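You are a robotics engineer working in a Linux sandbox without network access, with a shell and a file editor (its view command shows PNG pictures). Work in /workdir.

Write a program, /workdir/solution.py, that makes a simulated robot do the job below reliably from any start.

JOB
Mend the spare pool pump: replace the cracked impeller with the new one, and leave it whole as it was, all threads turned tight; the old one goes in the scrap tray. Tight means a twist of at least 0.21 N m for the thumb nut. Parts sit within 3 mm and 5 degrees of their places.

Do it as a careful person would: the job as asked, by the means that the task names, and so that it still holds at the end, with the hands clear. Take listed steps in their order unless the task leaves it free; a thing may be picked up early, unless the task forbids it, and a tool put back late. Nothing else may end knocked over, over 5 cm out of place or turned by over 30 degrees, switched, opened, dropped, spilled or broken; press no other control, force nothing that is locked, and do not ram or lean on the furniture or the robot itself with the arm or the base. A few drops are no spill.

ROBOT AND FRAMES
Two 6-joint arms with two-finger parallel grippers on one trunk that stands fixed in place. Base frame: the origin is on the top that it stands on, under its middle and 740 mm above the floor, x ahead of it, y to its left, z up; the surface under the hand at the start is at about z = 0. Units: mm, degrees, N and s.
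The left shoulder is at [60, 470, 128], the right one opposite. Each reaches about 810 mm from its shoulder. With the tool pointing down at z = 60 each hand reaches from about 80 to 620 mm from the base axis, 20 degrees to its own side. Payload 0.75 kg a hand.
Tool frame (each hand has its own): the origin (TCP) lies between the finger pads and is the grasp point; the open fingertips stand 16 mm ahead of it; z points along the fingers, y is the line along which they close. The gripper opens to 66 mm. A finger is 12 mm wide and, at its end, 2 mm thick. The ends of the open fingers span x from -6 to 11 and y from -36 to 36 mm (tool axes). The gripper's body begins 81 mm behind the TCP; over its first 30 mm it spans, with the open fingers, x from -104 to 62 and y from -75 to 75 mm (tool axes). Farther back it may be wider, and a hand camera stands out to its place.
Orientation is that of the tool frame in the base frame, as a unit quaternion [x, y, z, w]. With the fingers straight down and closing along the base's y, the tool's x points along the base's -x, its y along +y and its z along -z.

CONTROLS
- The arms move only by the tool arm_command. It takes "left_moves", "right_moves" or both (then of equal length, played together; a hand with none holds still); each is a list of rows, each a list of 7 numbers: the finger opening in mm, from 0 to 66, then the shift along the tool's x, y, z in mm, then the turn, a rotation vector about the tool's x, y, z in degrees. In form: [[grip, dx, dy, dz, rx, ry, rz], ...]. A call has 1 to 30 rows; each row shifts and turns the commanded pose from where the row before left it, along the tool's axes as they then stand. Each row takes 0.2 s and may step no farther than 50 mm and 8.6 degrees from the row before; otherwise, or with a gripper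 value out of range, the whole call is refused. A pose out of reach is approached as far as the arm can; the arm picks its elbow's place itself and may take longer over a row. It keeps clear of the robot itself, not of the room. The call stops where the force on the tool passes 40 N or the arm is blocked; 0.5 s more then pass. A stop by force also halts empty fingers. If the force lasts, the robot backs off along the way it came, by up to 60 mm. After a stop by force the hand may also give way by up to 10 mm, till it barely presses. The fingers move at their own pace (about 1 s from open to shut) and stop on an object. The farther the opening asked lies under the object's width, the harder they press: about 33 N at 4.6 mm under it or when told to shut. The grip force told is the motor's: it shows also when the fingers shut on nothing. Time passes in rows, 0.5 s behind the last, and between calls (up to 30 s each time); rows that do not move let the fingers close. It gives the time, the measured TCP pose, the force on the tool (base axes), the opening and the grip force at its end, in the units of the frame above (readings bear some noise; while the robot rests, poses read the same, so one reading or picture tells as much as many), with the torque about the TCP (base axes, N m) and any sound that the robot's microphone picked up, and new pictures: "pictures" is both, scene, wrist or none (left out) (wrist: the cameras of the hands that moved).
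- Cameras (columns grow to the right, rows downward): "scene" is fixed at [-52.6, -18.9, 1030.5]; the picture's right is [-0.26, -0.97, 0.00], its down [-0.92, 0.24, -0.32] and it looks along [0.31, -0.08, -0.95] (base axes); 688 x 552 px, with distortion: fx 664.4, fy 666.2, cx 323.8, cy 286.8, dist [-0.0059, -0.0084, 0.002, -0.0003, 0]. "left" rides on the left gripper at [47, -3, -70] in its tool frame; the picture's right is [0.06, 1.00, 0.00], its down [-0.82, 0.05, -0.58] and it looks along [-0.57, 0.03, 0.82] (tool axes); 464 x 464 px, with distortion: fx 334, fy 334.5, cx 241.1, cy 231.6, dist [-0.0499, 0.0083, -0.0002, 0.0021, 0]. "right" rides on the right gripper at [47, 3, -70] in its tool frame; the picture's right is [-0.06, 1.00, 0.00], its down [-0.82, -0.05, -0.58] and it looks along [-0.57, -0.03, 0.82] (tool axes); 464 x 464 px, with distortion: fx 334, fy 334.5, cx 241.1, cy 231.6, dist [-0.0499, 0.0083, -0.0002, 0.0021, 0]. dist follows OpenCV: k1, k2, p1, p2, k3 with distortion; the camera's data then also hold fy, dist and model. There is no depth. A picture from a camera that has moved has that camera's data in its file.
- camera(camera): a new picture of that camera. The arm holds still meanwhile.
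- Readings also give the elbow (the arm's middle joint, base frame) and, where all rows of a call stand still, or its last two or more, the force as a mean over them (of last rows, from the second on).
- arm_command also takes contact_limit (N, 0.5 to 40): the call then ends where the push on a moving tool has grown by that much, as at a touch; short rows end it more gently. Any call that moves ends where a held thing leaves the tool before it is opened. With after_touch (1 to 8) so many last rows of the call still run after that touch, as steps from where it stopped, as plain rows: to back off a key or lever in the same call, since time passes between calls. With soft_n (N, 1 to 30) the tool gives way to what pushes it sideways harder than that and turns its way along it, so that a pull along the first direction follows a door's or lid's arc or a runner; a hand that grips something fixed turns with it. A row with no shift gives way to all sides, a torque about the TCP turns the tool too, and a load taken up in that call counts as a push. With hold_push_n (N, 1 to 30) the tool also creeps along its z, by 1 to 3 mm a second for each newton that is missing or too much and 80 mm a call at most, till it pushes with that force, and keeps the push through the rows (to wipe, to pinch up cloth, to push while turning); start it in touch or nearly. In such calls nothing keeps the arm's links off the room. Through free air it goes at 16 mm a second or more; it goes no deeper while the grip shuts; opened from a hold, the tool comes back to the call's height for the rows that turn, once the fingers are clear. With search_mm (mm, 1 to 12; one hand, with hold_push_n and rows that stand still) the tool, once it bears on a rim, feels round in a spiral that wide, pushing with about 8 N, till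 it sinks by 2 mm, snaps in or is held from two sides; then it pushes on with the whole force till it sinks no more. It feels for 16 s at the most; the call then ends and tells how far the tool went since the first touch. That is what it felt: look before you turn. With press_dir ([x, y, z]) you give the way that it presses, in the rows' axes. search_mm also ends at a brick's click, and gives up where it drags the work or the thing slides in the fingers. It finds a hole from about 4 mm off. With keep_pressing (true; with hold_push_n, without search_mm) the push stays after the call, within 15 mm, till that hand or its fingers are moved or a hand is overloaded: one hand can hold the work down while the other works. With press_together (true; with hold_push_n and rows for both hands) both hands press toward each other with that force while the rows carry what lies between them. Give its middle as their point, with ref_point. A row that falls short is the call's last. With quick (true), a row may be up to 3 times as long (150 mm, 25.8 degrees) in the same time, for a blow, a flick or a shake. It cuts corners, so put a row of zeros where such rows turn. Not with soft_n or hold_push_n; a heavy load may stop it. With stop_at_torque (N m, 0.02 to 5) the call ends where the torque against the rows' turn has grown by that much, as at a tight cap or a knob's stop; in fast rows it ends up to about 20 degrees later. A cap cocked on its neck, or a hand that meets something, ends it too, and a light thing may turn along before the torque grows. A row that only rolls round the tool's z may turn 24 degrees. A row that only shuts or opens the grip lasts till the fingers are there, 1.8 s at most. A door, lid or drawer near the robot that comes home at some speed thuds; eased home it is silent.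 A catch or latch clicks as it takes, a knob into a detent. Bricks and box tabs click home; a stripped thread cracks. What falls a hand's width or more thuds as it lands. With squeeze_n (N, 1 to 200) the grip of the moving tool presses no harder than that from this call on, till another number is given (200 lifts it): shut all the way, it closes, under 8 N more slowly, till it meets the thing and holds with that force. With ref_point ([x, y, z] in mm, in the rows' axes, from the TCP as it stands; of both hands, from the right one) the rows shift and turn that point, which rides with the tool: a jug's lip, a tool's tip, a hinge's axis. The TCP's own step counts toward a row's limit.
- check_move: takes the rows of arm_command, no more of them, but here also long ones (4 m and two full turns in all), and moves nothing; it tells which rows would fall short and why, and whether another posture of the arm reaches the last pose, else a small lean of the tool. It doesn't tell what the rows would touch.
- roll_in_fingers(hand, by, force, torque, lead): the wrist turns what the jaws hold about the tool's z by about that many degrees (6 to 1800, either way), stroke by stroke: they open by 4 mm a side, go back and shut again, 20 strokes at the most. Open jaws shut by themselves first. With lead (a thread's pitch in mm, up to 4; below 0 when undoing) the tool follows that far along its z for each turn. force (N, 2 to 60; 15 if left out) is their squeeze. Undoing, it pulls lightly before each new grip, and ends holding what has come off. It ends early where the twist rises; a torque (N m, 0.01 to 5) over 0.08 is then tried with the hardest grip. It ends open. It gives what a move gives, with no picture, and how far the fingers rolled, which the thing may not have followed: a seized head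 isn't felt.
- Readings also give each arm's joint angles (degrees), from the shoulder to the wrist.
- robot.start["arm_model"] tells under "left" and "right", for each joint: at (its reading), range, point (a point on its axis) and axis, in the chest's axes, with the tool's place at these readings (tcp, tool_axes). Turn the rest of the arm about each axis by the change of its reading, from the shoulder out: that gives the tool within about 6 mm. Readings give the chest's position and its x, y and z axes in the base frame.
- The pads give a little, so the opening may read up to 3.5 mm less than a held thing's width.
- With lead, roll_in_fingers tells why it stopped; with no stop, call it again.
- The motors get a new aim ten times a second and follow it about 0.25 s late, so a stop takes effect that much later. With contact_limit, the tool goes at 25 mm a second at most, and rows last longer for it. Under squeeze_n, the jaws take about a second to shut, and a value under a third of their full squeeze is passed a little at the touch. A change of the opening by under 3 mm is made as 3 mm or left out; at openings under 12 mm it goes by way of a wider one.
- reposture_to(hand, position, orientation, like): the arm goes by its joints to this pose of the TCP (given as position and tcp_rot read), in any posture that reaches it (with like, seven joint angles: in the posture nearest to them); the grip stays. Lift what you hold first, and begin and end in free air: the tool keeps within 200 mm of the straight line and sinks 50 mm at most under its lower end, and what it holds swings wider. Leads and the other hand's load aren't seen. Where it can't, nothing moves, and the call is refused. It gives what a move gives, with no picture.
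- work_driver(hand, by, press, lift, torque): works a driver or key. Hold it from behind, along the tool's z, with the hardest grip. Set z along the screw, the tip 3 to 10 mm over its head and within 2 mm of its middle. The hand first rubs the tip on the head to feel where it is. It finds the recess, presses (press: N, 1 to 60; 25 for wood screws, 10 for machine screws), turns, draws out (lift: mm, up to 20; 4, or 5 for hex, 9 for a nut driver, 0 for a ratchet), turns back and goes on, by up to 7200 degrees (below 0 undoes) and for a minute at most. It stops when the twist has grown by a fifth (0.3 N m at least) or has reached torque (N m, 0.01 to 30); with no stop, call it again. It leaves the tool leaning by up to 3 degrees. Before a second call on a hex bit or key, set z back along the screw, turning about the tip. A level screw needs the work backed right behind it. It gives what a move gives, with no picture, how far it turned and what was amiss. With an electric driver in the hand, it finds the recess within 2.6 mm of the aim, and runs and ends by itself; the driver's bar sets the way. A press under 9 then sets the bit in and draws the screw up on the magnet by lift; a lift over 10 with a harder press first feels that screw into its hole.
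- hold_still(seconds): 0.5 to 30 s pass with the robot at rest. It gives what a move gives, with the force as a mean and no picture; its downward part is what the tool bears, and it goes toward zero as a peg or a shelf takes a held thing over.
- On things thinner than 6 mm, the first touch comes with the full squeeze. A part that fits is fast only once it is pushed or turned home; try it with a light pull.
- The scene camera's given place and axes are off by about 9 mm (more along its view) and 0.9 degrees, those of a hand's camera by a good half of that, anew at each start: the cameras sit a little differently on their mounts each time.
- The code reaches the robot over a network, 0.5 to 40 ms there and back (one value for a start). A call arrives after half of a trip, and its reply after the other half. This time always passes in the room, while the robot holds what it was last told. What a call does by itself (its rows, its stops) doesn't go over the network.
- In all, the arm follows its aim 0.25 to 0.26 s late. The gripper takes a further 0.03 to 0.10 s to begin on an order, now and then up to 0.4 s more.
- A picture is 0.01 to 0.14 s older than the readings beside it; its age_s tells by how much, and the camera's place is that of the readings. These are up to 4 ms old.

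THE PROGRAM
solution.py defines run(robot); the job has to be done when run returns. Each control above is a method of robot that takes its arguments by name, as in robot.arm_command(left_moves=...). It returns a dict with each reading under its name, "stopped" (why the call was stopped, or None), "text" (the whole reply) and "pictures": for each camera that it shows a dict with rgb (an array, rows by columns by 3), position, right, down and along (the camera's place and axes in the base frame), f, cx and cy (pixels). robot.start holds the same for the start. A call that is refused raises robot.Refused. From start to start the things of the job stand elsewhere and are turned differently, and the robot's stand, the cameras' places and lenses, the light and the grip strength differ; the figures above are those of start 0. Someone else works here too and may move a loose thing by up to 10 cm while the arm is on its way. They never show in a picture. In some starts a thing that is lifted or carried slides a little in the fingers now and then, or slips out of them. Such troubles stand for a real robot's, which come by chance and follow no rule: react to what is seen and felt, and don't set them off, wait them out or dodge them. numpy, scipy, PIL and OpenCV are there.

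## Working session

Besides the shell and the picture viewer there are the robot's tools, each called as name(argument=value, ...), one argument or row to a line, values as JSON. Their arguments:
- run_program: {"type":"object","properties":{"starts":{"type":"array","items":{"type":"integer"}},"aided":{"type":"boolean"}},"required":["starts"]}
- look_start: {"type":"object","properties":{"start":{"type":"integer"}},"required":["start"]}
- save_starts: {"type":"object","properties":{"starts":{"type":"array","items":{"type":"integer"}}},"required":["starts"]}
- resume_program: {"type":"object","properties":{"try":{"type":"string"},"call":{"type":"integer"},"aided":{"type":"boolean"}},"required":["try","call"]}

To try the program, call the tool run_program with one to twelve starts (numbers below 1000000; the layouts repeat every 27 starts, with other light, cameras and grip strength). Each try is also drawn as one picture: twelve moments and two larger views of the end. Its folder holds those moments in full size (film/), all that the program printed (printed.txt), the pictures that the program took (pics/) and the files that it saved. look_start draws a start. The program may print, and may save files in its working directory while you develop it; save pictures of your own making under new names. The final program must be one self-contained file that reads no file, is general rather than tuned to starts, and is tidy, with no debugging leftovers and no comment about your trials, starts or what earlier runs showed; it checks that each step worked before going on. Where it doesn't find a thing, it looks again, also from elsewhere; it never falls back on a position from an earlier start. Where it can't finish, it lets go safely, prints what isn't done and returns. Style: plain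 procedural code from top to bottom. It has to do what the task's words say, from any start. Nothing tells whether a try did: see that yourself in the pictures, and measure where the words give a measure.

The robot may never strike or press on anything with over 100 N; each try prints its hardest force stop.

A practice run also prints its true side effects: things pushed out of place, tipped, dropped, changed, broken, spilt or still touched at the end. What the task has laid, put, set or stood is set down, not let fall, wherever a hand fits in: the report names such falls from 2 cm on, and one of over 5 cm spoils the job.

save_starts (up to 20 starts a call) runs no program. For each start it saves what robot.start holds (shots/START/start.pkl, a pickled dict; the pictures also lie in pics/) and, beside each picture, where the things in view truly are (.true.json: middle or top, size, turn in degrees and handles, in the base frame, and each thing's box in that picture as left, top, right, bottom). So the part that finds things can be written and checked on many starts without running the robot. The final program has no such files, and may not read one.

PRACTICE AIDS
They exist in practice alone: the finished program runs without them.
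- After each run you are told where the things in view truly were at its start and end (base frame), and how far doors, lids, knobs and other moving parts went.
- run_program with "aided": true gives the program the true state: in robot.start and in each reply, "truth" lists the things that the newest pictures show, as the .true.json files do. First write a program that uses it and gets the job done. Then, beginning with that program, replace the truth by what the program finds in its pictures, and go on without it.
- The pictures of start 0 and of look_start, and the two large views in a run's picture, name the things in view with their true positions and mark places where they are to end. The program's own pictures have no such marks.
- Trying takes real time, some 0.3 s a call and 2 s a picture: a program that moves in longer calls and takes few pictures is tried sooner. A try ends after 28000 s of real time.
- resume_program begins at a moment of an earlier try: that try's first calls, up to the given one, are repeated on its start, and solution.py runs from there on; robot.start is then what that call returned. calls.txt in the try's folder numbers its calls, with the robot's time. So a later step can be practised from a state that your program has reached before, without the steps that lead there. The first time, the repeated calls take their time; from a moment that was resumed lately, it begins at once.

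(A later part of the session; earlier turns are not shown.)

```bash
cd /workdir; sed -n 1,400p solution.py
```

```text
"""Replaces the cracked impeller of the pool pump."""
from itertools import combinations, product

import cv2
import numpy as np
from scipy.ndimage import distance_transform_edt, gaussian_filter, map_coordinates
from scipy.optimize import differential_evolution, least_squares
from scipy.spatial.transform import Rotation

# The arms: links in mm, joints in degrees (the third of the seven read joints is rigid and left out).
SIDE = {"left": 1, "right": -1}
SHOULDER = {h: np.array([60.0, 470.0 * s, 128.0]) for h, s in SIDE.items()}
SENSE = {"left": np.array([-1, 1, 1, -1, 1, -1.0]), "right": np.ones(6)}
UPPER_ARM, FOREARM, HAND, ELBOW_BEND = 305.8, 300.0, 199.65, 11.25
JOINT_LOW = np.array([-170, -100, 30, -100, 5, -171.0])
JOINT_HIGH = np.array([170, 66, 170, 100, 122, 171.0])
JOINT_SLACK = np.array([4, 3, 12, 4, 3, 3.5])
FRICTION = np.array([0.25, 0.58, 0.38, 0.1, 0.15, 0.27])
DOWN = np.diag([-1.0, 1.0, -1.0])
UP = np.array([0.0, 0.0, 1.0])
FINGERTIP = 15.7

ARM = {}
NOW = {}
JOB = {}
PARTS = {}


class Trouble(Exception):
    """A step can't be finished."""


# ---------------------------------------------------------------- kinematics

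def rot_y(angle):
    c, s = np.cos(np.radians(angle)), np.sin(np.radians(angle))
    return np.array([[c, 0, s], [0, 1, 0], [-s, 0, c]])


def rot_z(angle):
    c, s = np.cos(np.radians(angle)), np.sin(np.radians(angle))
    return np.array([[c, -s, 0], [s, c, 0], [0, 0, 1]])


def to_vector(rot):
    return Rotation.from_matrix(rot).as_rotvec(degrees=True)


def to_matrix(vector):
    return Rotation.from_rotvec(vector, degrees=True).as_matrix()


def length(vector):
    return float(np.linalg.norm(vector))


def bearing(vector):
    return float(np.degrees(np.arctan2(vector[1], vector[0])))


def wrap(angle, period=360):
    return (angle + period / 2) % period - period / 2


def at_height(point, z):
    return np.array([point[0], point[1], z], float)


def forward(hand, q):
    a = q * SENSE[hand]
    plane = rot_z(a[0])
    fore = plane @ rot_y(a[1] + a[2])
    rot = fore @ rot_z(a[3]) @ rot_y(a[4]) @ rot_z(a[5])
    upper = (plane @ rot_y(a[1] + ELBOW_BEND))[:, 2]
    return SHOULDER[hand] + UPPER_ARM * upper + FOREARM * fore[:, 2] + HAND * rot[:, 2], rot


def inverse(hand, point, rot):
    """The elbow-up joints for a pose; a pose too far away gives the stretched arm."""
    w = point - HAND * rot[:, 2] - SHOULDER[hand]
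    c = np.clip((w @ w - UPPER_ARM ** 2 - FOREARM ** 2) / (2 * UPPER_ARM * FOREARM), -1, 1)
    bend = np.arccos(c)
    lean = np.arctan2(np.hypot(w[0], w[1]), w[2]) - np.arctan2(FOREARM * np.sin(bend), UPPER_ARM + FOREARM * c)
    arm = [bearing(w), np.degrees(lean) - ELBOW_BEND, np.degrees(bend) + ELBOW_BEND]
    m = (rot_z(arm[0]) @ rot_y(arm[1] + arm[2])).T @ rot
    wrist = [np.arctan2(m[1, 2], m[0, 2]), np.arccos(np.clip(m[2, 2], -1, 1)), np.arctan2(m[2, 1], -m[2, 0])]
    return np.r_[arm, np.degrees(wrist)] * SENSE[hand]


def joints_for(hand, point, rot):
    """The joint readings at which the hand truly has this pose."""
    return inverse(hand, point - ARM[hand]["shift"], rot) - ARM[hand]["offset"]


def reaches(hand, point, rot, margin=0.0):
    """Whether a pose lies in the range that plans keep to."""
    q = joints_for(hand, point, rot)
    return bool(np.all(q >= JOINT_LOW + margin) and np.all(q <= JOINT_HIGH - margin / 3))


def possible(path):
    return bool(np.all(path >= JOINT_LOW - JOINT_SLACK) and np.all(path <= np.minimum(JOINT_HIGH + JOINT_SLACK, 176)))


def read_pose(hand):
    return np.array(NOW[hand + "_position"], float), Rotation.from_quat(NOW[hand + "_tcp_rot"]).as_matrix()


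def read_joints(hand):
    coarse = np.delete(np.array(NOW[hand + "_joint angles"], float), 2)
    fine = inverse(hand, *read_pose(hand))
    return fine if np.abs(fine - coarse).max() < 2 else coarse


def pose_of(hand, q):
    point, rot = forward(hand, q + ARM[hand]["offset"])
    return point + ARM[hand]["shift"], rot


def true_pose(hand):
    return pose_of(hand, read_joints(hand))


def planned_pose(hand):
    return pose_of(hand, ARM[hand]["q"])


def lag(hand):
    """How far the hand is held off its planned place."""
    return true_pose(hand)[0] - planned_pose(hand)[0]


def facing(hand, point, tilt=0.0, turn=0.0):
    """Fingers down and leaning away from the shoulder by tilt, the whole then turned about the vertical."""
    return rot_z(bearing(point - SHOULDER[hand]) + turn) @ rot_y(-tilt) @ DOWN


def sag(q):
    """How far each joint's aim has to lead it to bear the arm's weight."""
    tool = 0.08 * np.sin(np.radians(q[1] + q[2] + q[4]))
    fore = 0.45 * np.sin(np.radians(q[1] + q[2])) + tool
    upper = 0.75 * np.sin(np.radians(q[1] + ELBOW_BEND)) + fore
    return np.array([0, -1.37 * upper, -1.05 * fore, 0, -3 * tool - 0.1, 0])


# ---------------------------------------------------------------- motion

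def call(robot, control, **arguments):
    reply = getattr(robot, control)(**arguments)
    NOW.update({key: value for key, value in reply.items() if key != "pictures"})
    return reply


def adopt_pose(hand, slack=None):
    """Takes up where a control that moves by itself, or a stop, has left the arm."""
    arm, q = ARM[hand], read_joints(hand)
    arm["q"] = q
    if slack is None:
        arm["lean"] = np.zeros(6)
        arm["aim"] = forward(hand, q + sag(q) + arm["bias"])
    else:
        arm["aim"] = read_pose(hand)


def play(robot, hand, path, grips=None, rest=0, **options):
    """Takes the joints through path, a row for each, with the aims led by sag and friction."""
    if not possible(path):
        raise Trouble("a place is out of the %s arm's reach" % hand)
    arm = ARM[hand]
    rows, states = [], []
    (point, rot), last, lean = arm["aim"], arm["q"], arm["lean"]
    for i, q in enumerate(path):
        lean = np.clip(lean + (q - last) / 0.04, -1, 1)
        aim = forward(hand, q + sag(q) + FRICTION * lean + arm["bias"])
        shift, turn = aim[0] - point, to_vector(rot.T @ aim[1])
        parts = int(max(length(shift) / 49, length(turn) / 8.4)) + 1
        if length(shift) < 0.15 and length(turn[:2]) < 0.15 and abs(turn[2]) > 8:
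            shift, turn, parts = np.zeros(3), turn * [0, 0, 1], int(abs(turn[2]) / 23.9) + 1
        grip = arm["grip"] if grips is None else grips[i]
        for _ in range(parts):
            row = np.round(np.r_[grip, rot.T @ shift / parts, turn / parts], 1)
            rows.append([float(value) for value in row])
            point, rot = point + rot @ row[1:4], rot @ to_matrix(row[4:])
            states.append(((point, rot), q, lean))
        last = q
    arm["grip"] = rows[-1][0]
    rows += [[arm["grip"], 0, 0, 0, 0, 0, 0]] * rest
    states += states[-1:] * rest
    pictures = options.pop("pictures", None)
    calls = (len(rows) + 29) // 30
    for part in np.array_split(np.arange(len(rows)), calls):
        if pictures and part[-1] == len(rows) - 1:
            options["pictures"] = pictures
        reply = call(robot, "arm_command", **{hand + "_moves": [rows[i] for i in part]}, **options)
        if reply["stopped"]:
            adopt_pose(hand, slack=True)
            break
        arm["aim"], arm["q"], arm["lean"] = states[part[-1]]
        if "out of reach" in reply["text"]:
            adopt_pose(hand)
    return reply


def joint_path(hand, start, goal, step=40.0):
    """Joint settings from start to goal that ease in and out, none farther apart than a row allows."""
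    for count in range(1, 200):
        shares = np.linspace(0, 1, count + 1)
        path = [start + (goal - start) * s for s in 0.6 * shares + 0.4 * (3 * shares ** 2 - 2 * shares ** 3)]
        poses = [forward(hand, q) for q in path]
        if all(length(b[0] - a[0]) <= step and length(to_vector(a[1].T @ b[1])) <= 7.5
               for a, b in zip(poses, poses[1:])):
            break
    return path[1:]


def straight_path(hand, start, goal, step):
    turn = to_vector(start[1].T @ goal[1])
    count = int(max(length(goal[0] - start[0]) / step, length(turn) / 7)) + 1
    return [joints_for(hand, start[0] + (goal[0] - start[0]) * s, start[1] @ to_matrix(turn * s))
            for s in np.linspace(0, 1, count + 1)[1:]]


def glide(robot, hand, point, rot, step=15.0, **options):
    """Moves the hand in a straight line."""
    return play(robot, hand, straight_path(hand, planned_pose(hand), (point, rot), step), **options)


def shift_by(robot, hand, shift, step=15.0, **options):
    point, rot = planned_pose(hand)
    return glide(robot, hand, point + shift, rot, step, **options)


def swing(robot, hand, point, rot, **options):
    """Moves the hand through free air by its joints."""
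    return play(robot, hand, joint_path(hand, ARM[hand]["q"], joints_for(hand, point, rot)), **options)


def settle(robot, hand, point, rot, within=0.6, tries=6):
    """In free air, corrects the aim until the hand has the pose; gives the distance that is left."""
    arm, goal = ARM[hand], joints_for(hand, point, rot)
    for attempt in range(tries + 1):
        q = read_joints(hand)
        arm["bias"] = np.clip(arm["bias"] + (arm["q"] - q) * (0.7 if attempt == 0 else 0.4), -4, 4)
        arm["q"] = q
        now, now_rot = true_pose(hand)
        miss = max(length((now - point) * [1, 1, 0.5]), length(to_vector(now_rot.T @ rot)) * 0.7)
        if miss < within or attempt == tries:
            return miss
        play(robot, hand, [np.where(np.abs(goal - q) > 0.04, goal, q)], rest=1)


def set_grip(robot, hand, width, **options):
    ARM[hand]["grip"] = float(width)
    return call(robot, "arm_command", **{hand + "_moves": [[float(width), 0, 0, 0, 0, 0, 0]]}, **options)


def opening(hand):
    return NOW[hand + "_grip_width"]


def start_arms(robot):
    NOW.update(robot.start)
    for hand in SIDE:
        ARM[hand] = {"offset": np.zeros(6), "shift": np.zeros(3), "mount": np.zeros(6), "bias": np.zeros(6),
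                     "grip": 66.0}
        adopt_pose(hand)


# ---------------------------------------------------------------- cameras

def make_view(picture, hand=None):
    """A picture with its camera's data; that of a hand also with the arm's readings and corrections."""
    u, _, vt = np.linalg.svd(np.array([picture["right"], picture["down"], picture["along"]], float).T)
    view = {"rgb": np.asarray(picture["rgb"]), "at": np.array(picture["position"], float), "rot": u @ vt,
            "lens": np.array([[picture["f"], 0, picture["cx"]], [0, picture.get("fy", picture["f"]), picture["cy"]],
                              [0, 0, 1]], float),
            "dist": np.array(picture.get("dist", np.zeros(5)), float), "hand": hand}
    if hand:
        view["q"], view["opening"] = read_joints(hand), opening(hand)
        point, rot = forward(hand, view["q"])
        view["read_at"], view["read_rot"] = rot.T @ (view["at"] - point), rot.T @ view["rot"]
        view = corrected(view, ARM[hand]["offset"], ARM[hand]["shift"], ARM[hand]["mount"])
    return view


def corrected(view, offset, shift, mount):
    point, rot = forward(view["hand"], view["q"] + offset)
    return dict(view, tcp=point + shift, tool=rot, at=point + shift + rot @ (view["read_at"] + mount[:3]),
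                rot=rot @ to_matrix(mount[3:]) @ view["read_rot"])


def look(robot, hand):
    """A picture from a hand at rest."""
    return make_view(set_grip(robot, hand, ARM[hand]["grip"], pictures="wrist")["pictures"][hand], hand)


def project(view, points):
    local = (np.asarray(points, float) - view["at"]) @ view["rot"]
    depth = np.maximum(local[..., 2], 1e-3)
    x, y = np.clip(local[..., 0] / depth, -2, 2), np.clip(local[..., 1] / depth, -2, 2)
    k1, k2, p1, p2, k3 = view["dist"]
    r2 = x * x + y * y
    radial = 1 + r2 * (k1 + r2 * (k2 + r2 * k3))
    bent = np.stack([x * radial + 2 * p1 * x * y + p2 * (r2 + 2 * x * x),
                     y * radial + p1 * (r2 + 2 * y * y) + 2 * p2 * x * y], -1)
    return bent * np.diag(view["lens"])[:2] + view["lens"][:2, 2]


def rays(view, pixels):
    flat = cv2.undistortPoints(np.array(pixels, float).reshape(-1, 1, 2), view["lens"], view["dist"])[:, 0]
    return np.c_[flat, np.ones(len(flat))] @ view["rot"].T


def on_level(view, pixels, z):
    """Where the pixels' rays meet the level z."""
    ray = rays(view, pixels) if len(pixels) else np.zeros((0, 3))
    return view["at"] + ray * ((z - view["at"][2]) / np.minimum(ray[:, 2:], -1e-3))


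def sample(image, pixels):
    return map_coordinates(image, [pixels[..., 1], pixels[..., 0]], order=1, mode="nearest")


def inside(view, pixels, border=2):
    rows, columns = view["rgb"].shape[:2]
    return np.all((pixels >= border) & (pixels <= [columns - 1 - border, rows - 1 - border]), -1)


def brightness(view):
    return view["rgb"].astype(np.float32).mean(2)


def redness(view):
    rgb = cv2.GaussianBlur(view["rgb"].astype(np.float32), (0, 0), 0.7)
    return (rgb[..., 0] - np.maximum(rgb[..., 1], rgb[..., 2])) / (rgb[..., 0] + 25)


def red_patches(view, z):
    """The pixels at the middle of the red patches that would be of a nut's size on the level z."""
    _, _, stats, middles = cv2.connectedComponentsWithStats((redness(view) > 0.33).astype(np.uint8))
    areas = stats[:, 4] * ((on_level(view, middles, z) - view["at"]) @ view["rot"][:, 2] / view["lens"][0, 0]) ** 2
    return middles[(areas > 250) & (areas < 1800)]


def nut_holes(view):
    """The pixels at the middle of the holes in the red nuts' tops."""
    red = gaussian_filter(view["rgb"][..., 0].astype(np.float32) - view["rgb"][..., 1:].max(2), 0.6)
    filled = cv2.morphologyEx(red, cv2.MORPH_CLOSE, cv2.getStructuringElement(cv2.MORPH_ELLIPSE, (31, 31)))
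    count, labels, stats, _ = cv2.connectedComponentsWithStats(((red < 0.6 * filled) & (filled > 45)).astype(np.uint8))
    reddish, found = redness(view) > 0.33, []
    for label in range(1, count):
        left, top, width, height, area = stats[label]
        if not 12 < area < 700 or max(width, height) > 32:
            continue
        hole = cv2.dilate((labels == label).astype(np.uint8), np.ones((5, 5), np.uint8))
        rim = cv2.dilate(hole, np.ones((5, 5), np.uint8)) > hole
        level = np.median(red[rim])
        if reddish[rim].mean() < 0.97 or np.percentile(red[rim], 4) < 0.75 * level or \
                not inside(view, np.array([[left, top], [left + width, top + height]]), 3).all():
            continue
        weight = np.clip((0.85 * level - red) / (0.3 * level), 0, 1) * hole
        rows, columns = np.nonzero(weight)
        found.append(np.average(np.c_[columns, rows], axis=0, weights=weight[rows, columns]))
    return np.array(found).reshape(-1, 2)


# ---------------------------------------------------------------- calibration

STUD_SPACING, NUT_TOP = 45.6, 211.0


def studs(centre, yaw, z):
    corners = STUD_SPACING * np.array([[-1, 1, 0], [1, 1, 0], [1, -1, 0], [-1, -1, 0]])
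    return at_height(centre, z) + corners @ rot_z(yaw).T


def finger_corner(side, width):
    return np.array([-1.52, side * (width / 2 - 0.1), FINGERTIP])


def finger_corners(views):
    """The pixels of the open fingertips' far corners, from the outline that all views have in common."""
    view = views[0]
    grey = gaussian_filter(np.log(np.max([brightness(v) for v in views], axis=0) + 15), 0.7)
    slope = np.gradient(grey)
    found = []
    for side in (-1, 1):
        corner = finger_corner(side, view["opening"])
        tip, inner = corner + [10, 0, 0], corner + [-3.5, 0.8 * side, -25]
        pixels = project(view, view["tcp"] + np.array([corner, tip, inner]) @ view["tool"].T)
        edges = []
        for end in pixels[1:]:
            along = (end - pixels[0]) / length(end - pixels[0])
            outward = np.array([along[1], -along[0]]) * np.sign(-side * along[1])
            edges.append((pixels[0] + np.linspace(0.15, 0.8, 16)[:, None] * (end - pixels[0]), outward))
        shifts = np.stack(np.meshgrid(np.arange(-60, 61), np.arange(-60, 61)), -1).reshape(-1, 2)
        scores = []
        for points, outward in edges:
            across = gaussian_filter(slope[1] * outward[0] + slope[0] * outward[1], 1.5)
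            scores.append(np.sqrt(np.maximum(sample(across, points + shifts[:, None]), 0)).mean(1))
```

```bash
cd /workdir/runs; cat /workdir/dev/mont.py; ls 070_start100/pics | grep png | tail -20; cat 070_start100/printed.txt | tail -20; echo; cat 070_start98/printed.txt | tail -20; echo; cat 070_start102/printed.txt | tail -20
```

```text
#!/usr/bin/env python3
import sys
from PIL import Image, ImageDraw
# mont.py out cols scale files... ; file may have :x0,y0,x1,y1 crop
out,cols,scale=sys.argv[1],int(sys.argv[2]),float(sys.argv[3])
ims=[]
for f in sys.argv[4:]:
    crop=None
    if ':' in f: f,c=f.split(':'); crop=tuple(map(int,c.split(',')))
    im=Image.open(f).convert('RGB')
    if crop: im=im.crop(crop)
    im=im.resize((int(im.width*scale),int(im.height*scale)),Image.LANCZOS)
    d=ImageDraw.Draw(im); t=f.split('/')[-1][:-4]; d.rectangle((0,0,6*len(t)+4,12),fill=(0,0,0)); d.text((2,0),t,fill=(255,255,0))
    ims.append(im)
w=max(i.width for i in ims); h=max(i.height for i in ims)
W=Image.new('RGB',(w*min(cols,len(ims)),h*((len(ims)+cols-1)//cols)))
for k,i in enumerate(ims): W.paste(i,(w*(k%cols),h*(k//cols)))
W.save(out)
663_left.png
667_left.png
669_left.png
686_left.png
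689_left.png
767_left.png
769_left.png
773_left.png
779_left.png
782_left.png
799_left.png
802_left.png
863_left.png
865_left.png
870_left.png
873_left.png
875_left.png
891_left.png
895_left.png
951_left.png
The first nut is tight, at about 0.42 N m.
The third nut is tight, at about 0.42 N m.
The second nut is tight, at about 0.44 N m.
The fourth nut is tight, at about 0.42 N m.
The pump is mended.

The first nut is tight, at about 0.41 N m.
The third nut is tight, at about 0.43 N m.
Mishap: the second nut doesn't go in.
The second nut is tight, at about 0.42 N m.
The fourth nut is tight, at about 0.48 N m.
The pump is mended.

Mishap: the old impeller doesn't come down on its place.
The first nut is tight, at about 0.37 N m.
The third nut is tight, at about 0.40 N m.
The second nut is tight, at about 0.38 N m.
Mishap: the fourth nut doesn't go in.
The fourth nut is tight, at about 0.48 N m.
The pump is mended.
```

```bash
cd /workdir; sed -n 1130,1660p solution.py
```

```text
    supposed = part["rot"]
    if not hover(robot, hand, name, hold):
        lose(name, "isn't where it was")
    if length(to_vector(supposed.T @ part["rot"])) > 9:
        raise Trouble("the %s has been turned" % name)
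    glide(robot, hand, *over(hand, name, hold), 6)
    settle(robot, hand, *over(hand, name, hold), 1.5, 2)
    if glide(robot, hand, *tool_for(part["at"], part["rot"], hold), 5)["stopped"] or lag(hand)[2] > 8:
        lose(name, "or something else is under the fingertips")
    at, rot, quality = track(look(robot, hand), kind, part["at"], part["rot"])
    if quality < 0.5 or length(at - part["at"]) > 7:
        lose(name, "isn't between the fingers")
    part["at"], part["rot"] = at, rot_z(bearing(rot[:, 0]))
    if part["where"] == "pump" and not part.get("measured"):
        part["seat"] = part["at"], part["seat"][1] if kind is DIFFUSER else part["rot"]
    part["measured"] = True
    settle(robot, hand, *tool_for(part["at"], part["rot"], hold), 0.9, 3)


def close_on(robot, hand, name, hold):
    set_grip(robot, hand, 0)
    if not holds(hand, name):
        lose(name, "isn't in the grip")
    PARTS[name]["hold"], ARM[hand]["held"] = hold, name


def pick(robot, hand, name, to_seat=False):
    """Takes a part from the table, or off the pump, and lifts it clear."""
    part, kind = PARTS[name], PARTS[name]["kind"]
    cost, hold = best_hold(hand, name, to_seat)
    if cost > 60:
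        raise Trouble("the %s hand can't get at the %s" % (hand, name))
    come_round(robot, hand, name, hold)
    close_on(robot, hand, name, hold)
    clear = kind["entry"] + 2 if part["where"] == "pump" else part["at"][2] + 6
    for pull in range(4):
        if held_pose(hand, name)[0][2] < clear and holds(hand, name):
            rise(robot, hand, clear + 6 - held_pose(hand, name)[0][2] if pull == 0 else 6, 4)
    if holds(hand, name) and held_pose(hand, name)[0][2] < clear:
        raise Trouble("the %s doesn't come away" % name)
    if check_hold(robot, hand, name) > 6 and part["where"] == "table":
        raise Trouble("the %s has slid in the fingers" % name)
    part["where"] = "hand"


def check_hold(robot, hand, name):
    """Measures how the part sits in the fingers; gives how far it has slid there."""
    part, kind = PARTS[name], PARTS[name]["kind"]
    view = look(robot, hand)
    if not holds(hand, name):
        raise Trouble("the %s has slipped out" % name)
    at, rot, quality = track(view, kind, *held_pose(hand, name))
    hold = view["tool"].T @ (at - view["tcp"]), view["tool"].T @ rot
    if quality <= 0.45:
        return 0.0
    before, part["hold"] = part["hold"], hold
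    return length(hold[0] - before[0] + kind["grip"] * (hold[1] - before[1])[:, 2])


def lower(robot, hand, depth, press=3.5):
    """Takes the held part down by depth in short stages, or until the hand has stalled and is held back by press."""
    count = max(int(np.ceil(depth / 3.5)), 1)
    for _ in range(count):
        if not holds(hand, ARM[hand]["held"]):
            break
        before = true_pose(hand)[0][2]
        shift_by(robot, hand, -UP * depth / count, 2)
        if NOW["stopped"] or (lag(hand)[2] > press and before - true_pose(hand)[0][2] < 1.5):
            break


def relax(robot, hand):
    """Takes the push off what the hand rests on; the joints aren't led either way, so that it stays there."""
    point, rot = planned_pose(hand)
    q = joints_for(hand, at_height(point, true_pose(hand)[0][2] - 0.5), rot)
    ARM[hand]["q"], ARM[hand]["lean"] = q, np.zeros(6)
    play(robot, hand, [q])


def let_go(robot, hand, name, where):
    """Opens the fingers and lifts them clear of the part."""
    part, kind = PARTS[name], PARTS[name]["kind"]
    at, rot = held_pose(hand, name)
    part["at"], part["rot"], part["where"] = at, rot_z(bearing(rot[:, 0])), where
    del ARM[hand]["held"]
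    set_grip(robot, hand, kind["width"] + 15)
    rise(robot, hand, kind["height"] - kind["grip"] + 22)


def set_down(robot, hand, name, at, rot):
    """Stands the held part at a pose on the table, and looks that it stands there."""
    part = PARTS[name]
    travel(robot, hand, *tool_for(at + 40 * UP, rot, part["hold"]), clear_height(part["hold"]))
    check_hold(robot, hand, name)
    glide(robot, hand, *tool_for(at + 37 * UP, rot, part["hold"]), 5)
    settle(robot, hand, *tool_for(at + 37 * UP, rot, part["hold"]), 2.5, 2)
    lower(robot, hand, 27, 7.5)
    if held_pose(hand, name)[0][2] - at[2] < 17:
        lower(robot, hand, 27)
    if not holds(hand, name) or held_pose(hand, name)[0][2] - at[2] > 7:
        check_hold(robot, hand, name)
    if held_pose(hand, name)[0][2] - at[2] > 7:
        JOB.setdefault("blocked", []).append((*at[:2], 20, 40))
        raise Trouble("the %s doesn't come down on its place" % name)
    relax(robot, hand)
    let_go(robot, hand, name, "table")
    if not sight(look(robot, hand), name, 12):
        lose(name, "doesn't stand where it was put")


def park(robot, hand, name, taker=None):
    set_down(robot, hand, name, *parking_place(hand, name, taker or hand))


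def fetch(robot, hand, name, to_seat=False):
    """Gets a part from the table into this hand; from an awkward spot, either hand first moves it to a better one."""
    cost = best_hold(hand, name, to_seat)[0]
    if cost > 8:
        easier, mover = min((best_hold(one, name, False)[0], one) for one in SIDE)
        if easier + 4 < cost:
            pick(robot, mover, name)
            park(robot, mover, name, hand)
    pick(robot, hand, name, to_seat)


def lies_askew(robot, name):
    """Looks from all round whether a part that has slipped lies on the pump, off its seat; takes its pose, if so."""
    part, first, views = PARTS[name], nearer_hand(JOB["pump"]), []
    for hand in (first, other(first)):
        go_home(robot, other(hand))
        ARM[hand]["grip"] = 66.0
        views += [look_from(robot, hand, at_height(JOB["pump"], 200), tilt, turn, 280, OVER_ALL)
                  for tilt, turn in ((10, 150), (5, 80), (15, 0), (5, -80))]
    at, rot, score = pose_on_pump([view for view in views if view], part["kind"])
    seated = length((at - part["seat"][0]) * [1, 1, 0.5]) < 3.5 and rot[2, 2] > np.cos(np.radians(3))
    if seated or score < (0.18 if part["kind"] is HOUSING else 0.28):
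        return False
    part["at"], part["rot"] = at, rot
    return True


def unhook(robot, name):
    """Takes a part that lies askew on the pump, coming in along its axis, and stands it on the table."""
    part, kind, best = PARTS[name], PARTS[name]["kind"], (np.inf, None, None)
    back, most = 36 * part["rot"][:, 2], 60 if kind is HOUSING else 30
    for tilt, hand, heading in product(sorted(range(-most, most + 1, 10), key=abs), SIDE, range(0, 360, 10)):
        hold, cost = hold_for(kind, heading, tilt), abs(tilt) / 8
        point, tool = tool_for(part["at"], part["rot"], hold)
        if cost < best[0] and tool[2, 2] < -0.6 and reaches(hand, point + back, tool, 2):
            best = min(best, (cost + awkwardness(hand, name, point, tool), hand, hold), key=lambda choice: choice[0])
    cost, hand, hold = best
    if cost > 60:
        raise Trouble("no hand can get at the " + name)
    point, tool = tool_for(part["at"], part["rot"], hold)
    go_home(robot, other(hand))
    travel(robot, hand, point + back, tool, OVER_ALL)
    settle(robot, hand, point + back, tool, 1.5, 2)
    if glide(robot, hand, point, tool, 5)["stopped"] or length(lag(hand)) > 8:
        lose(name, "or something else is under the fingertips")
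    settle(robot, hand, point, tool, 1.5, 2)
    close_on(robot, hand, name, hold)
    rise(robot, hand, OVER_ALL - point[2], 5)
    part["where"] = "hand"
    check_hold(robot, hand, name)
    park(robot, hand, name, nearer_hand(JOB["pump"]))


# ---------------------------------------------------------------- fitting parts to the pump

PROBES = [np.zeros(3)] + [radius * rot_z(angle)[:, 0] for radius, count in ((1.2, 6), (2.4, 10))
                          for angle in np.arange(count) * 360 / count]


def feel_in(robot, hand, name, at, rot, start, goal):
    """Lowers the held part over a pose from the height start until its foot is under the height goal; where it
    lands on something, tries round about."""
    part, kind = PARTS[name], PARTS[name]["kind"]
    for i, probe in enumerate(PROBES[:7] if kind is HOUSING else PROBES):
        spin = rot_z((0, 1, -1)[i % 3] * 70 / kind["radius"] * (kind is IMPELLER or kind is HOUSING))
        point, tool = tool_for(at_height(at + probe, start), spin @ rot, part["hold"])
        glide(robot, hand, point, tool, 4)
        settle(robot, hand, point, tool, 0.5, 4)
        lower(robot, hand, start - goal + 7, 7 if kind is IMPELLER else 4.5)
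        foot = held_pose(hand, name)[0][2]
        if not holds(hand, name):
            break
        if foot < goal:
            return
        start = min(foot + 3.5, start)
        glide(robot, hand, *tool_for(at_height(at + probe, start), spin @ rot, part["hold"]), 3)
        if i % 4 == 0:
            check_hold(robot, hand, name)
    raise Trouble("the %s doesn't go in" % name)


def fit(robot, hand, name):
    """Brings the held impeller, diffuser or housing to its seat, and looks that it sits there."""
    part, kind = PARTS[name], PARTS[name]["kind"]
    at, rot = turned_to(hand, *part["seat"], part["hold"], period=kind["fits"])
    travel(robot, hand, *tool_for(at_height(at, kind["entry"] + 13), rot, part["hold"]), clear_height(part["hold"]))
    check_hold(robot, hand, name)
    feel_in(robot, hand, name, at, rot, kind["entry"] + 4, at[2] + 2)
    if kind is IMPELLER:
        lower(robot, hand, 12 - lag(hand)[2], 12)
    relax(robot, hand)
    let_go(robot, hand, name, "pump")


def sits(robot, hand, name):
    """Looks from just above whether a part is in its seat."""
    part, kind = PARTS[name], PARTS[name]["kind"]
    seen = sight(look(robot, hand), name, 4)
    off, turn = part["at"] - part["seat"][0], bearing(part["rot"][:, 0]) - bearing(part["seat"][1][:, 0])
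    return seen and length(off[:2]) < 2.5 and off[2] < 1.6 and abs(wrap(turn, kind["fits"])) < 3.2


# ---------------------------------------------------------------- thumb nuts

NUT_OPEN = 43.0
BEARING_TWIST, LEAST_TWIST, AIMED_TWIST = 0.12, 0.27, 0.38


def nut_grip(hand, name):
    """How the hand works a nut: its tilt, the place on its pads, and half of its stroke about the stud."""
    stud = PARTS[name]["seat"][0]
    grips = [(0, PAD * [0, 1, 1], half) for half in (164, 152)]
    grips += [(tilt, PAD, half) for half in range(80, 23, -4) for tilt in range(3, 28, 3)]
    for tilt, pad, half in sorted(grips, key=lambda grip: 1.5 * grip[0] - grip[2]):
        hold = hold_for(NUT, 0, tilt, pad)
        if all(reaches(hand, *tool_for(*turned_to(hand, at_height(stud, z), np.eye(3), hold, turn), hold), -1)
               for z in (NUT["foot"], NUT["entry"] + 5) for turn in (-half, 0, half)):
            return tilt, pad, half
    raise Trouble("the %s is out of reach" % name)


def stroke(hand, foot, hold, start, end):
    """The joint settings that turn the hand about a nut from one heading to another."""
    step = 23.5 if length(hold[0][:2]) < 1e-3 else 8.0
    return [joints_for(hand, *tool_for(*turned_to(hand, foot, np.eye(3), hold, turn), hold))
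            for turn in np.linspace(start, end, int(np.ceil(abs(end - start) / step)) + 1)]


def regrip(robot, hand, name, foot, hold, start, end):
    """Opens the fingers, turns them back round the nut and shuts them again."""
    path = stroke(hand, foot, hold, start, end)
    ARM[hand]["q"], ARM[hand]["lean"] = path[0], np.zeros(6)
    play(robot, hand, path[:1] + path + path[-1:], [ARM[hand]["grip"]] + [NUT_OPEN] * len(path) + [0])
    if NOW["stopped"] or not holds(hand, name) or length(lag(hand)[:2]) > 4.5:
        raise Trouble("the fingers have lost the " + name)


def comes_off(robot, hand):
    """Pulls lightly on the held nut; tells whether it follows."""
    height = true_pose(hand)[0][2]
    rise(robot, hand, max(6 + lag(hand)[2], 1), 3)
    return true_pose(hand)[0][2] - height > 3


def twist(hand):
    """The torque with which the hand's last joint turns clockwise, its own friction included."""
    return -float(np.dot(NOW[hand + "_torque"], read_pose(hand)[1][:, 2]))


def nut_hold(hand, name, tilt, pad):
    part = PARTS[name]
    return hold_for(NUT, bearing(part["at"] - SHOULDER[hand]) - bearing(part["rot"][:, 0]), tilt, pad)


def unscrew(robot, hand, name):
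    """Turns a nut back, stroke by stroke, till a light pull lifts it off its stud."""
    part = PARTS[name]
    tilt, pad, half = nut_grip(hand, name)
    hold, heading = nut_hold(hand, name, tilt, pad), 0
    come_round(robot, hand, name, hold)
    stud, z = part["seat"][0], part["at"][2]
    for turned in np.arange(1, 4.5 * 180 / half + max(stud[2] + 6.5 - z, 0) * 180 / half) * half / 180:
        foot = at_height(stud, min(z + turned - half / 180, stud[2] + 6.5))
        regrip(robot, hand, name, foot, hold, heading, -half)
        play(robot, hand, stroke(hand, foot, hold, -half, half)[1:])
        part["at"], heading = foot + UP * half / 180, half
        if part["at"][2] > stud[2] + 4.8 and holds(hand, name) and comes_off(robot, hand):
            part["hold"], part["where"], ARM[hand]["held"] = hold, "hand", name
            rise(robot, hand, 6, 3)
            return
    raise Trouble("the %s doesn't come off" % name)


def start_thread(robot, hand, name):
    """Puts the held nut on its stud and turns it with a light push, till a light pull no longer lifts it."""
    part, stud = PARTS[name], PARTS[name]["seat"][0]
    half, tip = min(nut_grip(hand, name)[2], 150), stud[2] + NUT["entry"] - NUT["foot"]
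    point, tool = tool_for(*turned_to(hand, stud, np.eye(3), part["hold"], half), part["hold"])
    travel(robot, hand, *raised(hand, point, tool, point[2] + 22))
    check_hold(robot, hand, name)
    if not possible(stroke(hand, at_height(stud, tip + 3), part["hold"], half, -half)):
        raise Trouble("the %s sits askew in the fingers" % name)
    for attempt in range(8):
        heading = half if attempt == 0 else -half
        feel_in(robot, hand, name, *turned_to(hand, stud, np.eye(3), part["hold"], heading), tip + 3, tip - 2)
        foot = at_height(stud, held_pose(hand, name)[0][2])
        if attempt:
            regrip(robot, hand, name, foot, part["hold"], -half, half)
        play(robot, hand, stroke(hand, foot - 3 * UP, part["hold"], half, -half))
        if not comes_off(robot, hand):
            relax(robot, hand)
            return let_go(robot, hand, name, "pump")
    raise Trouble("the thread doesn't take the " + name)


def idle_twist(robot, hand, foot, hold):
    """The twist that the hand reads as it turns clockwise with open fingers; it ends at the heading -20."""
    readings = []
    for heading in range(-4, -21, -4):
        play(robot, hand, stroke(hand, foot, hold, heading, heading))
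        readings.append(twist(hand))
    return float(np.median(readings[1:]))


def run_down(robot, hand, name, hold, half):
    """Turns a nut down its stud till it bears; gives the hand's heading and its twist in free turning."""
    stud, z = PARTS[name]["seat"][0], PARTS[name]["at"][2]
    free, heading = [idle_twist(robot, hand, at_height(stud, z), hold)] * 3, -20
    while z > stud[2] - 3:
        foot = at_height(stud, max(z, stud[2]))
        regrip(robot, hand, name, foot, hold, heading, half)
        near = z - half / 180 < stud[2] + 1.3
        turns = np.linspace(half, -half, int(half / 9) + 2 if near else 2)
        for before, heading in zip(turns, turns[1:]):
            play(robot, hand, stroke(hand, foot - 2 * UP * (z > stud[2] + 6), hold, before, heading)[1:])
            z -= (before - heading) / 360
            if twist(hand) > np.median(free) + (BEARING_TWIST if near else LEAST_TWIST):
                return heading, float(np.median(free[:3] if hold[0][0] else free))
            free.append(twist(hand))
    raise Trouble("the %s doesn't come to bear" % name)


def twist_home(robot, hand, name, hold, heading, half, free):
    """Twists a nut that bears in small steps; gives the most that it took before the aim or the fingers' slip."""
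    stud, best, slips = PARTS[name]["seat"][0], 0.0, 0
    for _ in range(10):
        regrip(robot, hand, name, stud, hold, heading, half)
        peak = 0.0
        for heading in np.arange(half - 5, -half - 1, -5):
            play(robot, hand, stroke(hand, stud, hold, heading, heading))
            now = twist(hand) - free
            peak, best = max(peak, now), max(best, now)
            if now > AIMED_TWIST:
                return now
            if peak > 0.2 and now < peak - 0.1:
                slips += 1
                break
        if slips == 3:
            break
    return best


def tighten(robot, hand, name):
    """Runs a started nut down, twists it tight, and looks that it sits on the housing."""
    part = PARTS[name]
    tilt, pad, half = nut_grip(hand, name)
    hold = nut_hold(hand, name, tilt, pad)
    come_round(robot, hand, name, hold)
    heading, free = run_down(robot, hand, name, hold, half)
    best = twist_home(robot, hand, name, nut_hold(hand, name, tilt, PAD), heading, min(half, 30), free)
    set_grip(robot, hand, NUT_OPEN)
    rise(robot, hand, 26)
    if not sight(look(robot, hand), name, 4) or part["at"][2] > part["seat"][0][2] + 2:
        raise Trouble("the %s doesn't sit on the housing" % name)
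    if best < LEAST_TWIST:
        raise Trouble("the %s doesn't get tight" % name)
    print("The %s is tight, at about %.2f N m." % (name, best))


# ---------------------------------------------------------------- the job

NUTS = ["first nut", "second nut", "third nut", "fourth nut"]


def get_bearings(robot, hand):
    """Learns where this hand truly is, and maps its side of the table; the first hand also measures the pump."""
    go_home(robot, other(hand))
    views = calibrate(robot, hand)
    if "housing" not in PARTS:
        for name, stud in zip(NUTS, studs(JOB["pump"], JOB["yaw"], NUT["foot"])):
            add_part(name, NUT, "pump", stud)
        for name, kind in (("housing", HOUSING), ("diffuser", DIFFUSER), ("old impeller", IMPELLER)):
            add_part(name, kind, "pump", at_height(JOB["pump"], kind["foot"]), JOB["yaw"])
        turn_to_pipe(views, PARTS["housing"])
        PARTS["housing"]["seat"] = PARTS["housing"]["at"], PARTS["housing"]["rot"]
        add_part("new impeller", IMPELLER, "lost")
        add_part("scrap tray", TRAY, "lost")
    survey(robot, hand)


def find(robot, name):
    """Looks for a lost part: on the pump, if it was last near there, and else on the table."""
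    part = PARTS[name]
    if part["where"] != "lost":
        return
    away = length((part["at"] - JOB["pump"])[:2])
    if name in ("housing", "diffuser") and away < 220 and lies_askew(robot, name):
        return unhook(robot, name)
    if "seat" in part and away < 110:
        hand, last = nearer_hand(part["seat"][0] if part["kind"] is NUT else JOB["pump"]), (part["at"], part["rot"])
        part["where"], (part["at"], part["rot"]) = "pump", part["seat"]
        if part["kind"] is NUT:
            hold = nut_hold(hand, name, *nut_grip(hand, name)[:2])
        else:
            hold = best_hold(hand, name, True)[1]
        if hover(robot, hand, name, hold):
            return
        part["where"], (part["at"], part["rot"]) = "lost", last
    search(robot, name)


def take_off(robot, name):
    """Takes a part off the pump and stands it on the table."""
    part = PARTS[name]
    hand = nearer_hand(part["seat"][0] if part["kind"] is NUT else JOB["pump"])
    if "free" not in JOB:
        finish_map()
    find(robot, name)
    if part["where"] == "pump":
        if part["kind"] is NUT:
            unscrew(robot, hand, name)
        else:
            pick(robot, hand, name)
        park(robot, hand, name, nearer_hand(PARTS["scrap tray"]["at"]) if name == "old impeller" else hand)


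def scrap(robot, name):
    """Sets the old impeller down in the tray, and looks that it lies there."""
    part, tray = PARTS[name], PARTS["scrap tray"]
    for attempt in range(2):
        search(robot, "scrap tray")
        find(robot, name)
        off = (part["at"] - tray["at"]) @ tray["rot"]
        if np.abs(off[:2]).max() < 26 and part["at"][2] < 11:
            return
        if attempt == 0:
            hand = nearer_hand(tray["at"])
            fetch(robot, hand, name)
            set_down(robot, hand, name, *best_turn(hand, name, at_height(tray["at"], 4), "scrap tray")[1])
    raise Trouble("the old impeller isn't in the tray")


def put_in(robot, name):
    """Fits the new impeller, the diffuser or the housing; one that doesn't sit is lifted and fitted again."""
    hand = nearer_hand(JOB["pump"])
    if name == "new impeller":
        PARTS[name]["seat"] = PARTS["old impeller"]["seat"]
    find(robot, name)
    if name == "housing" and PARTS[name].get("fell") and PARTS[name]["where"] == "table":
        if not (hover(robot, hand, "diffuser", best_hold(hand, "diffuser", True)[1]) and sits(robot, hand, "diffuser")):
            put_in(robot, "diffuser")
    fetch(robot, hand, name, True)
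    fit(robot, hand, name)
    if not sits(robot, hand, name):
        raise Trouble("the %s isn't in its seat" % name)


def screw_on(robot, name):
    hand = nearer_hand(PARTS[name]["seat"][0])
    find(robot, name)
    if PARTS[name]["where"] != "pump":
        fetch(robot, hand, name, True)
        start_thread(robot, hand, name)
    tighten(robot, hand, name)


def free_hands(robot):
    """After a mishap: puts down what a hand still holds, and opens its fingers."""
    for hand, arm in ARM.items():
        name = arm.get("held")
        if name and not holds(hand, name):
            PARTS[name].update(at=at_height(held_pose(hand, name)[0], 0), where="lost", fell=True)
            del arm["held"]
        elif name and PARTS[name]["where"] == "hand":
            park(robot, hand, name)
        elif name:
            taken_at = tool_for(PARTS[name]["at"], PARTS[name]["rot"], PARTS[name]["hold"])[0]
            lower(robot, hand, planned_pose(hand)[0][2] - taken_at[2] + 4)
            relax(robot, hand)
            let_go(robot, hand, name, PARTS[name]["where"])
        if arm["grip"] == 0:
            relax(robot, hand)
            set_grip(robot, hand, min(opening(hand) + 15, 66))


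def insist(robot, step, name):
    """Does a step; after a mishap frees the hands and goes at it again."""
    for _ in range(6):
        try:
            free_hands(robot)
            return step(robot, name)
        except (Trouble, robot.Refused) as trouble:
            print("Mishap: %s." % trouble)
    raise Trouble("there were too many mishaps")


STEPS = ([(get_bearings, hand, "get the %s hand's bearings") for hand in SIDE]
         + [(find, name, "find the %s") for name in ("new impeller", "scrap tray")]
         + [(take_off, name, "take off the %s") for name in NUTS + ["housing", "diffuser", "old impeller"]]
         + [(scrap, "old impeller", "put the %s in the scrap tray")]
         + [(put_in, name, "fit the %s") for name in ("new impeller", "diffuser", "housing")]
         + [(screw_on, NUTS[i], "screw the %s on tight") for i in (0, 2, 1, 3)])


def withdraw(robot, hand):
    """Takes a hand clear of the work."""
    for _ in range(3):
        try:
            free_hands(robot)
            return go_home(robot, hand)
        except (Trouble, robot.Refused) as trouble:
            print("Mishap: %s." % trouble)
    print("The %s hand isn't clear of the work." % hand)


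def run(robot):
    start_arms(robot)
    done = 0
    try:
        for step, name, _ in STEPS:
            insist(robot, step, name)
            done += 1
        print("The pump is mended.")
    except Trouble as trouble:
        print("Given up, as %s. Not done: %s." % (trouble, "; ".join(words % name for _, name, words in STEPS[done:])))
    for hand in SIDE:
        withdraw(robot, hand)
```

```bash
cd /workdir/runs; P=070_start100/pics; python3 /workdir/dev/mont.py /workdir/pics/m.png 4 0.8 $P/689_left.png $P/767_left.png $P/799_left.png $P/802_left.png $P/863_left.png $P/891_left.png $P/895_left.png $P/951_left.png
P=070_start98/pics; python3 /workdir/dev/mont.py /workdir/pics/m2.png 5 0.7 $P/763_left.png $P/774_left.png $P/804_left.png $P/833_left.png $P/871_left.png $P/905_left.png $P/908_left.png $P/926_left.png $P/939_left.png $P/955_left.png
```

```text
(no output)
```

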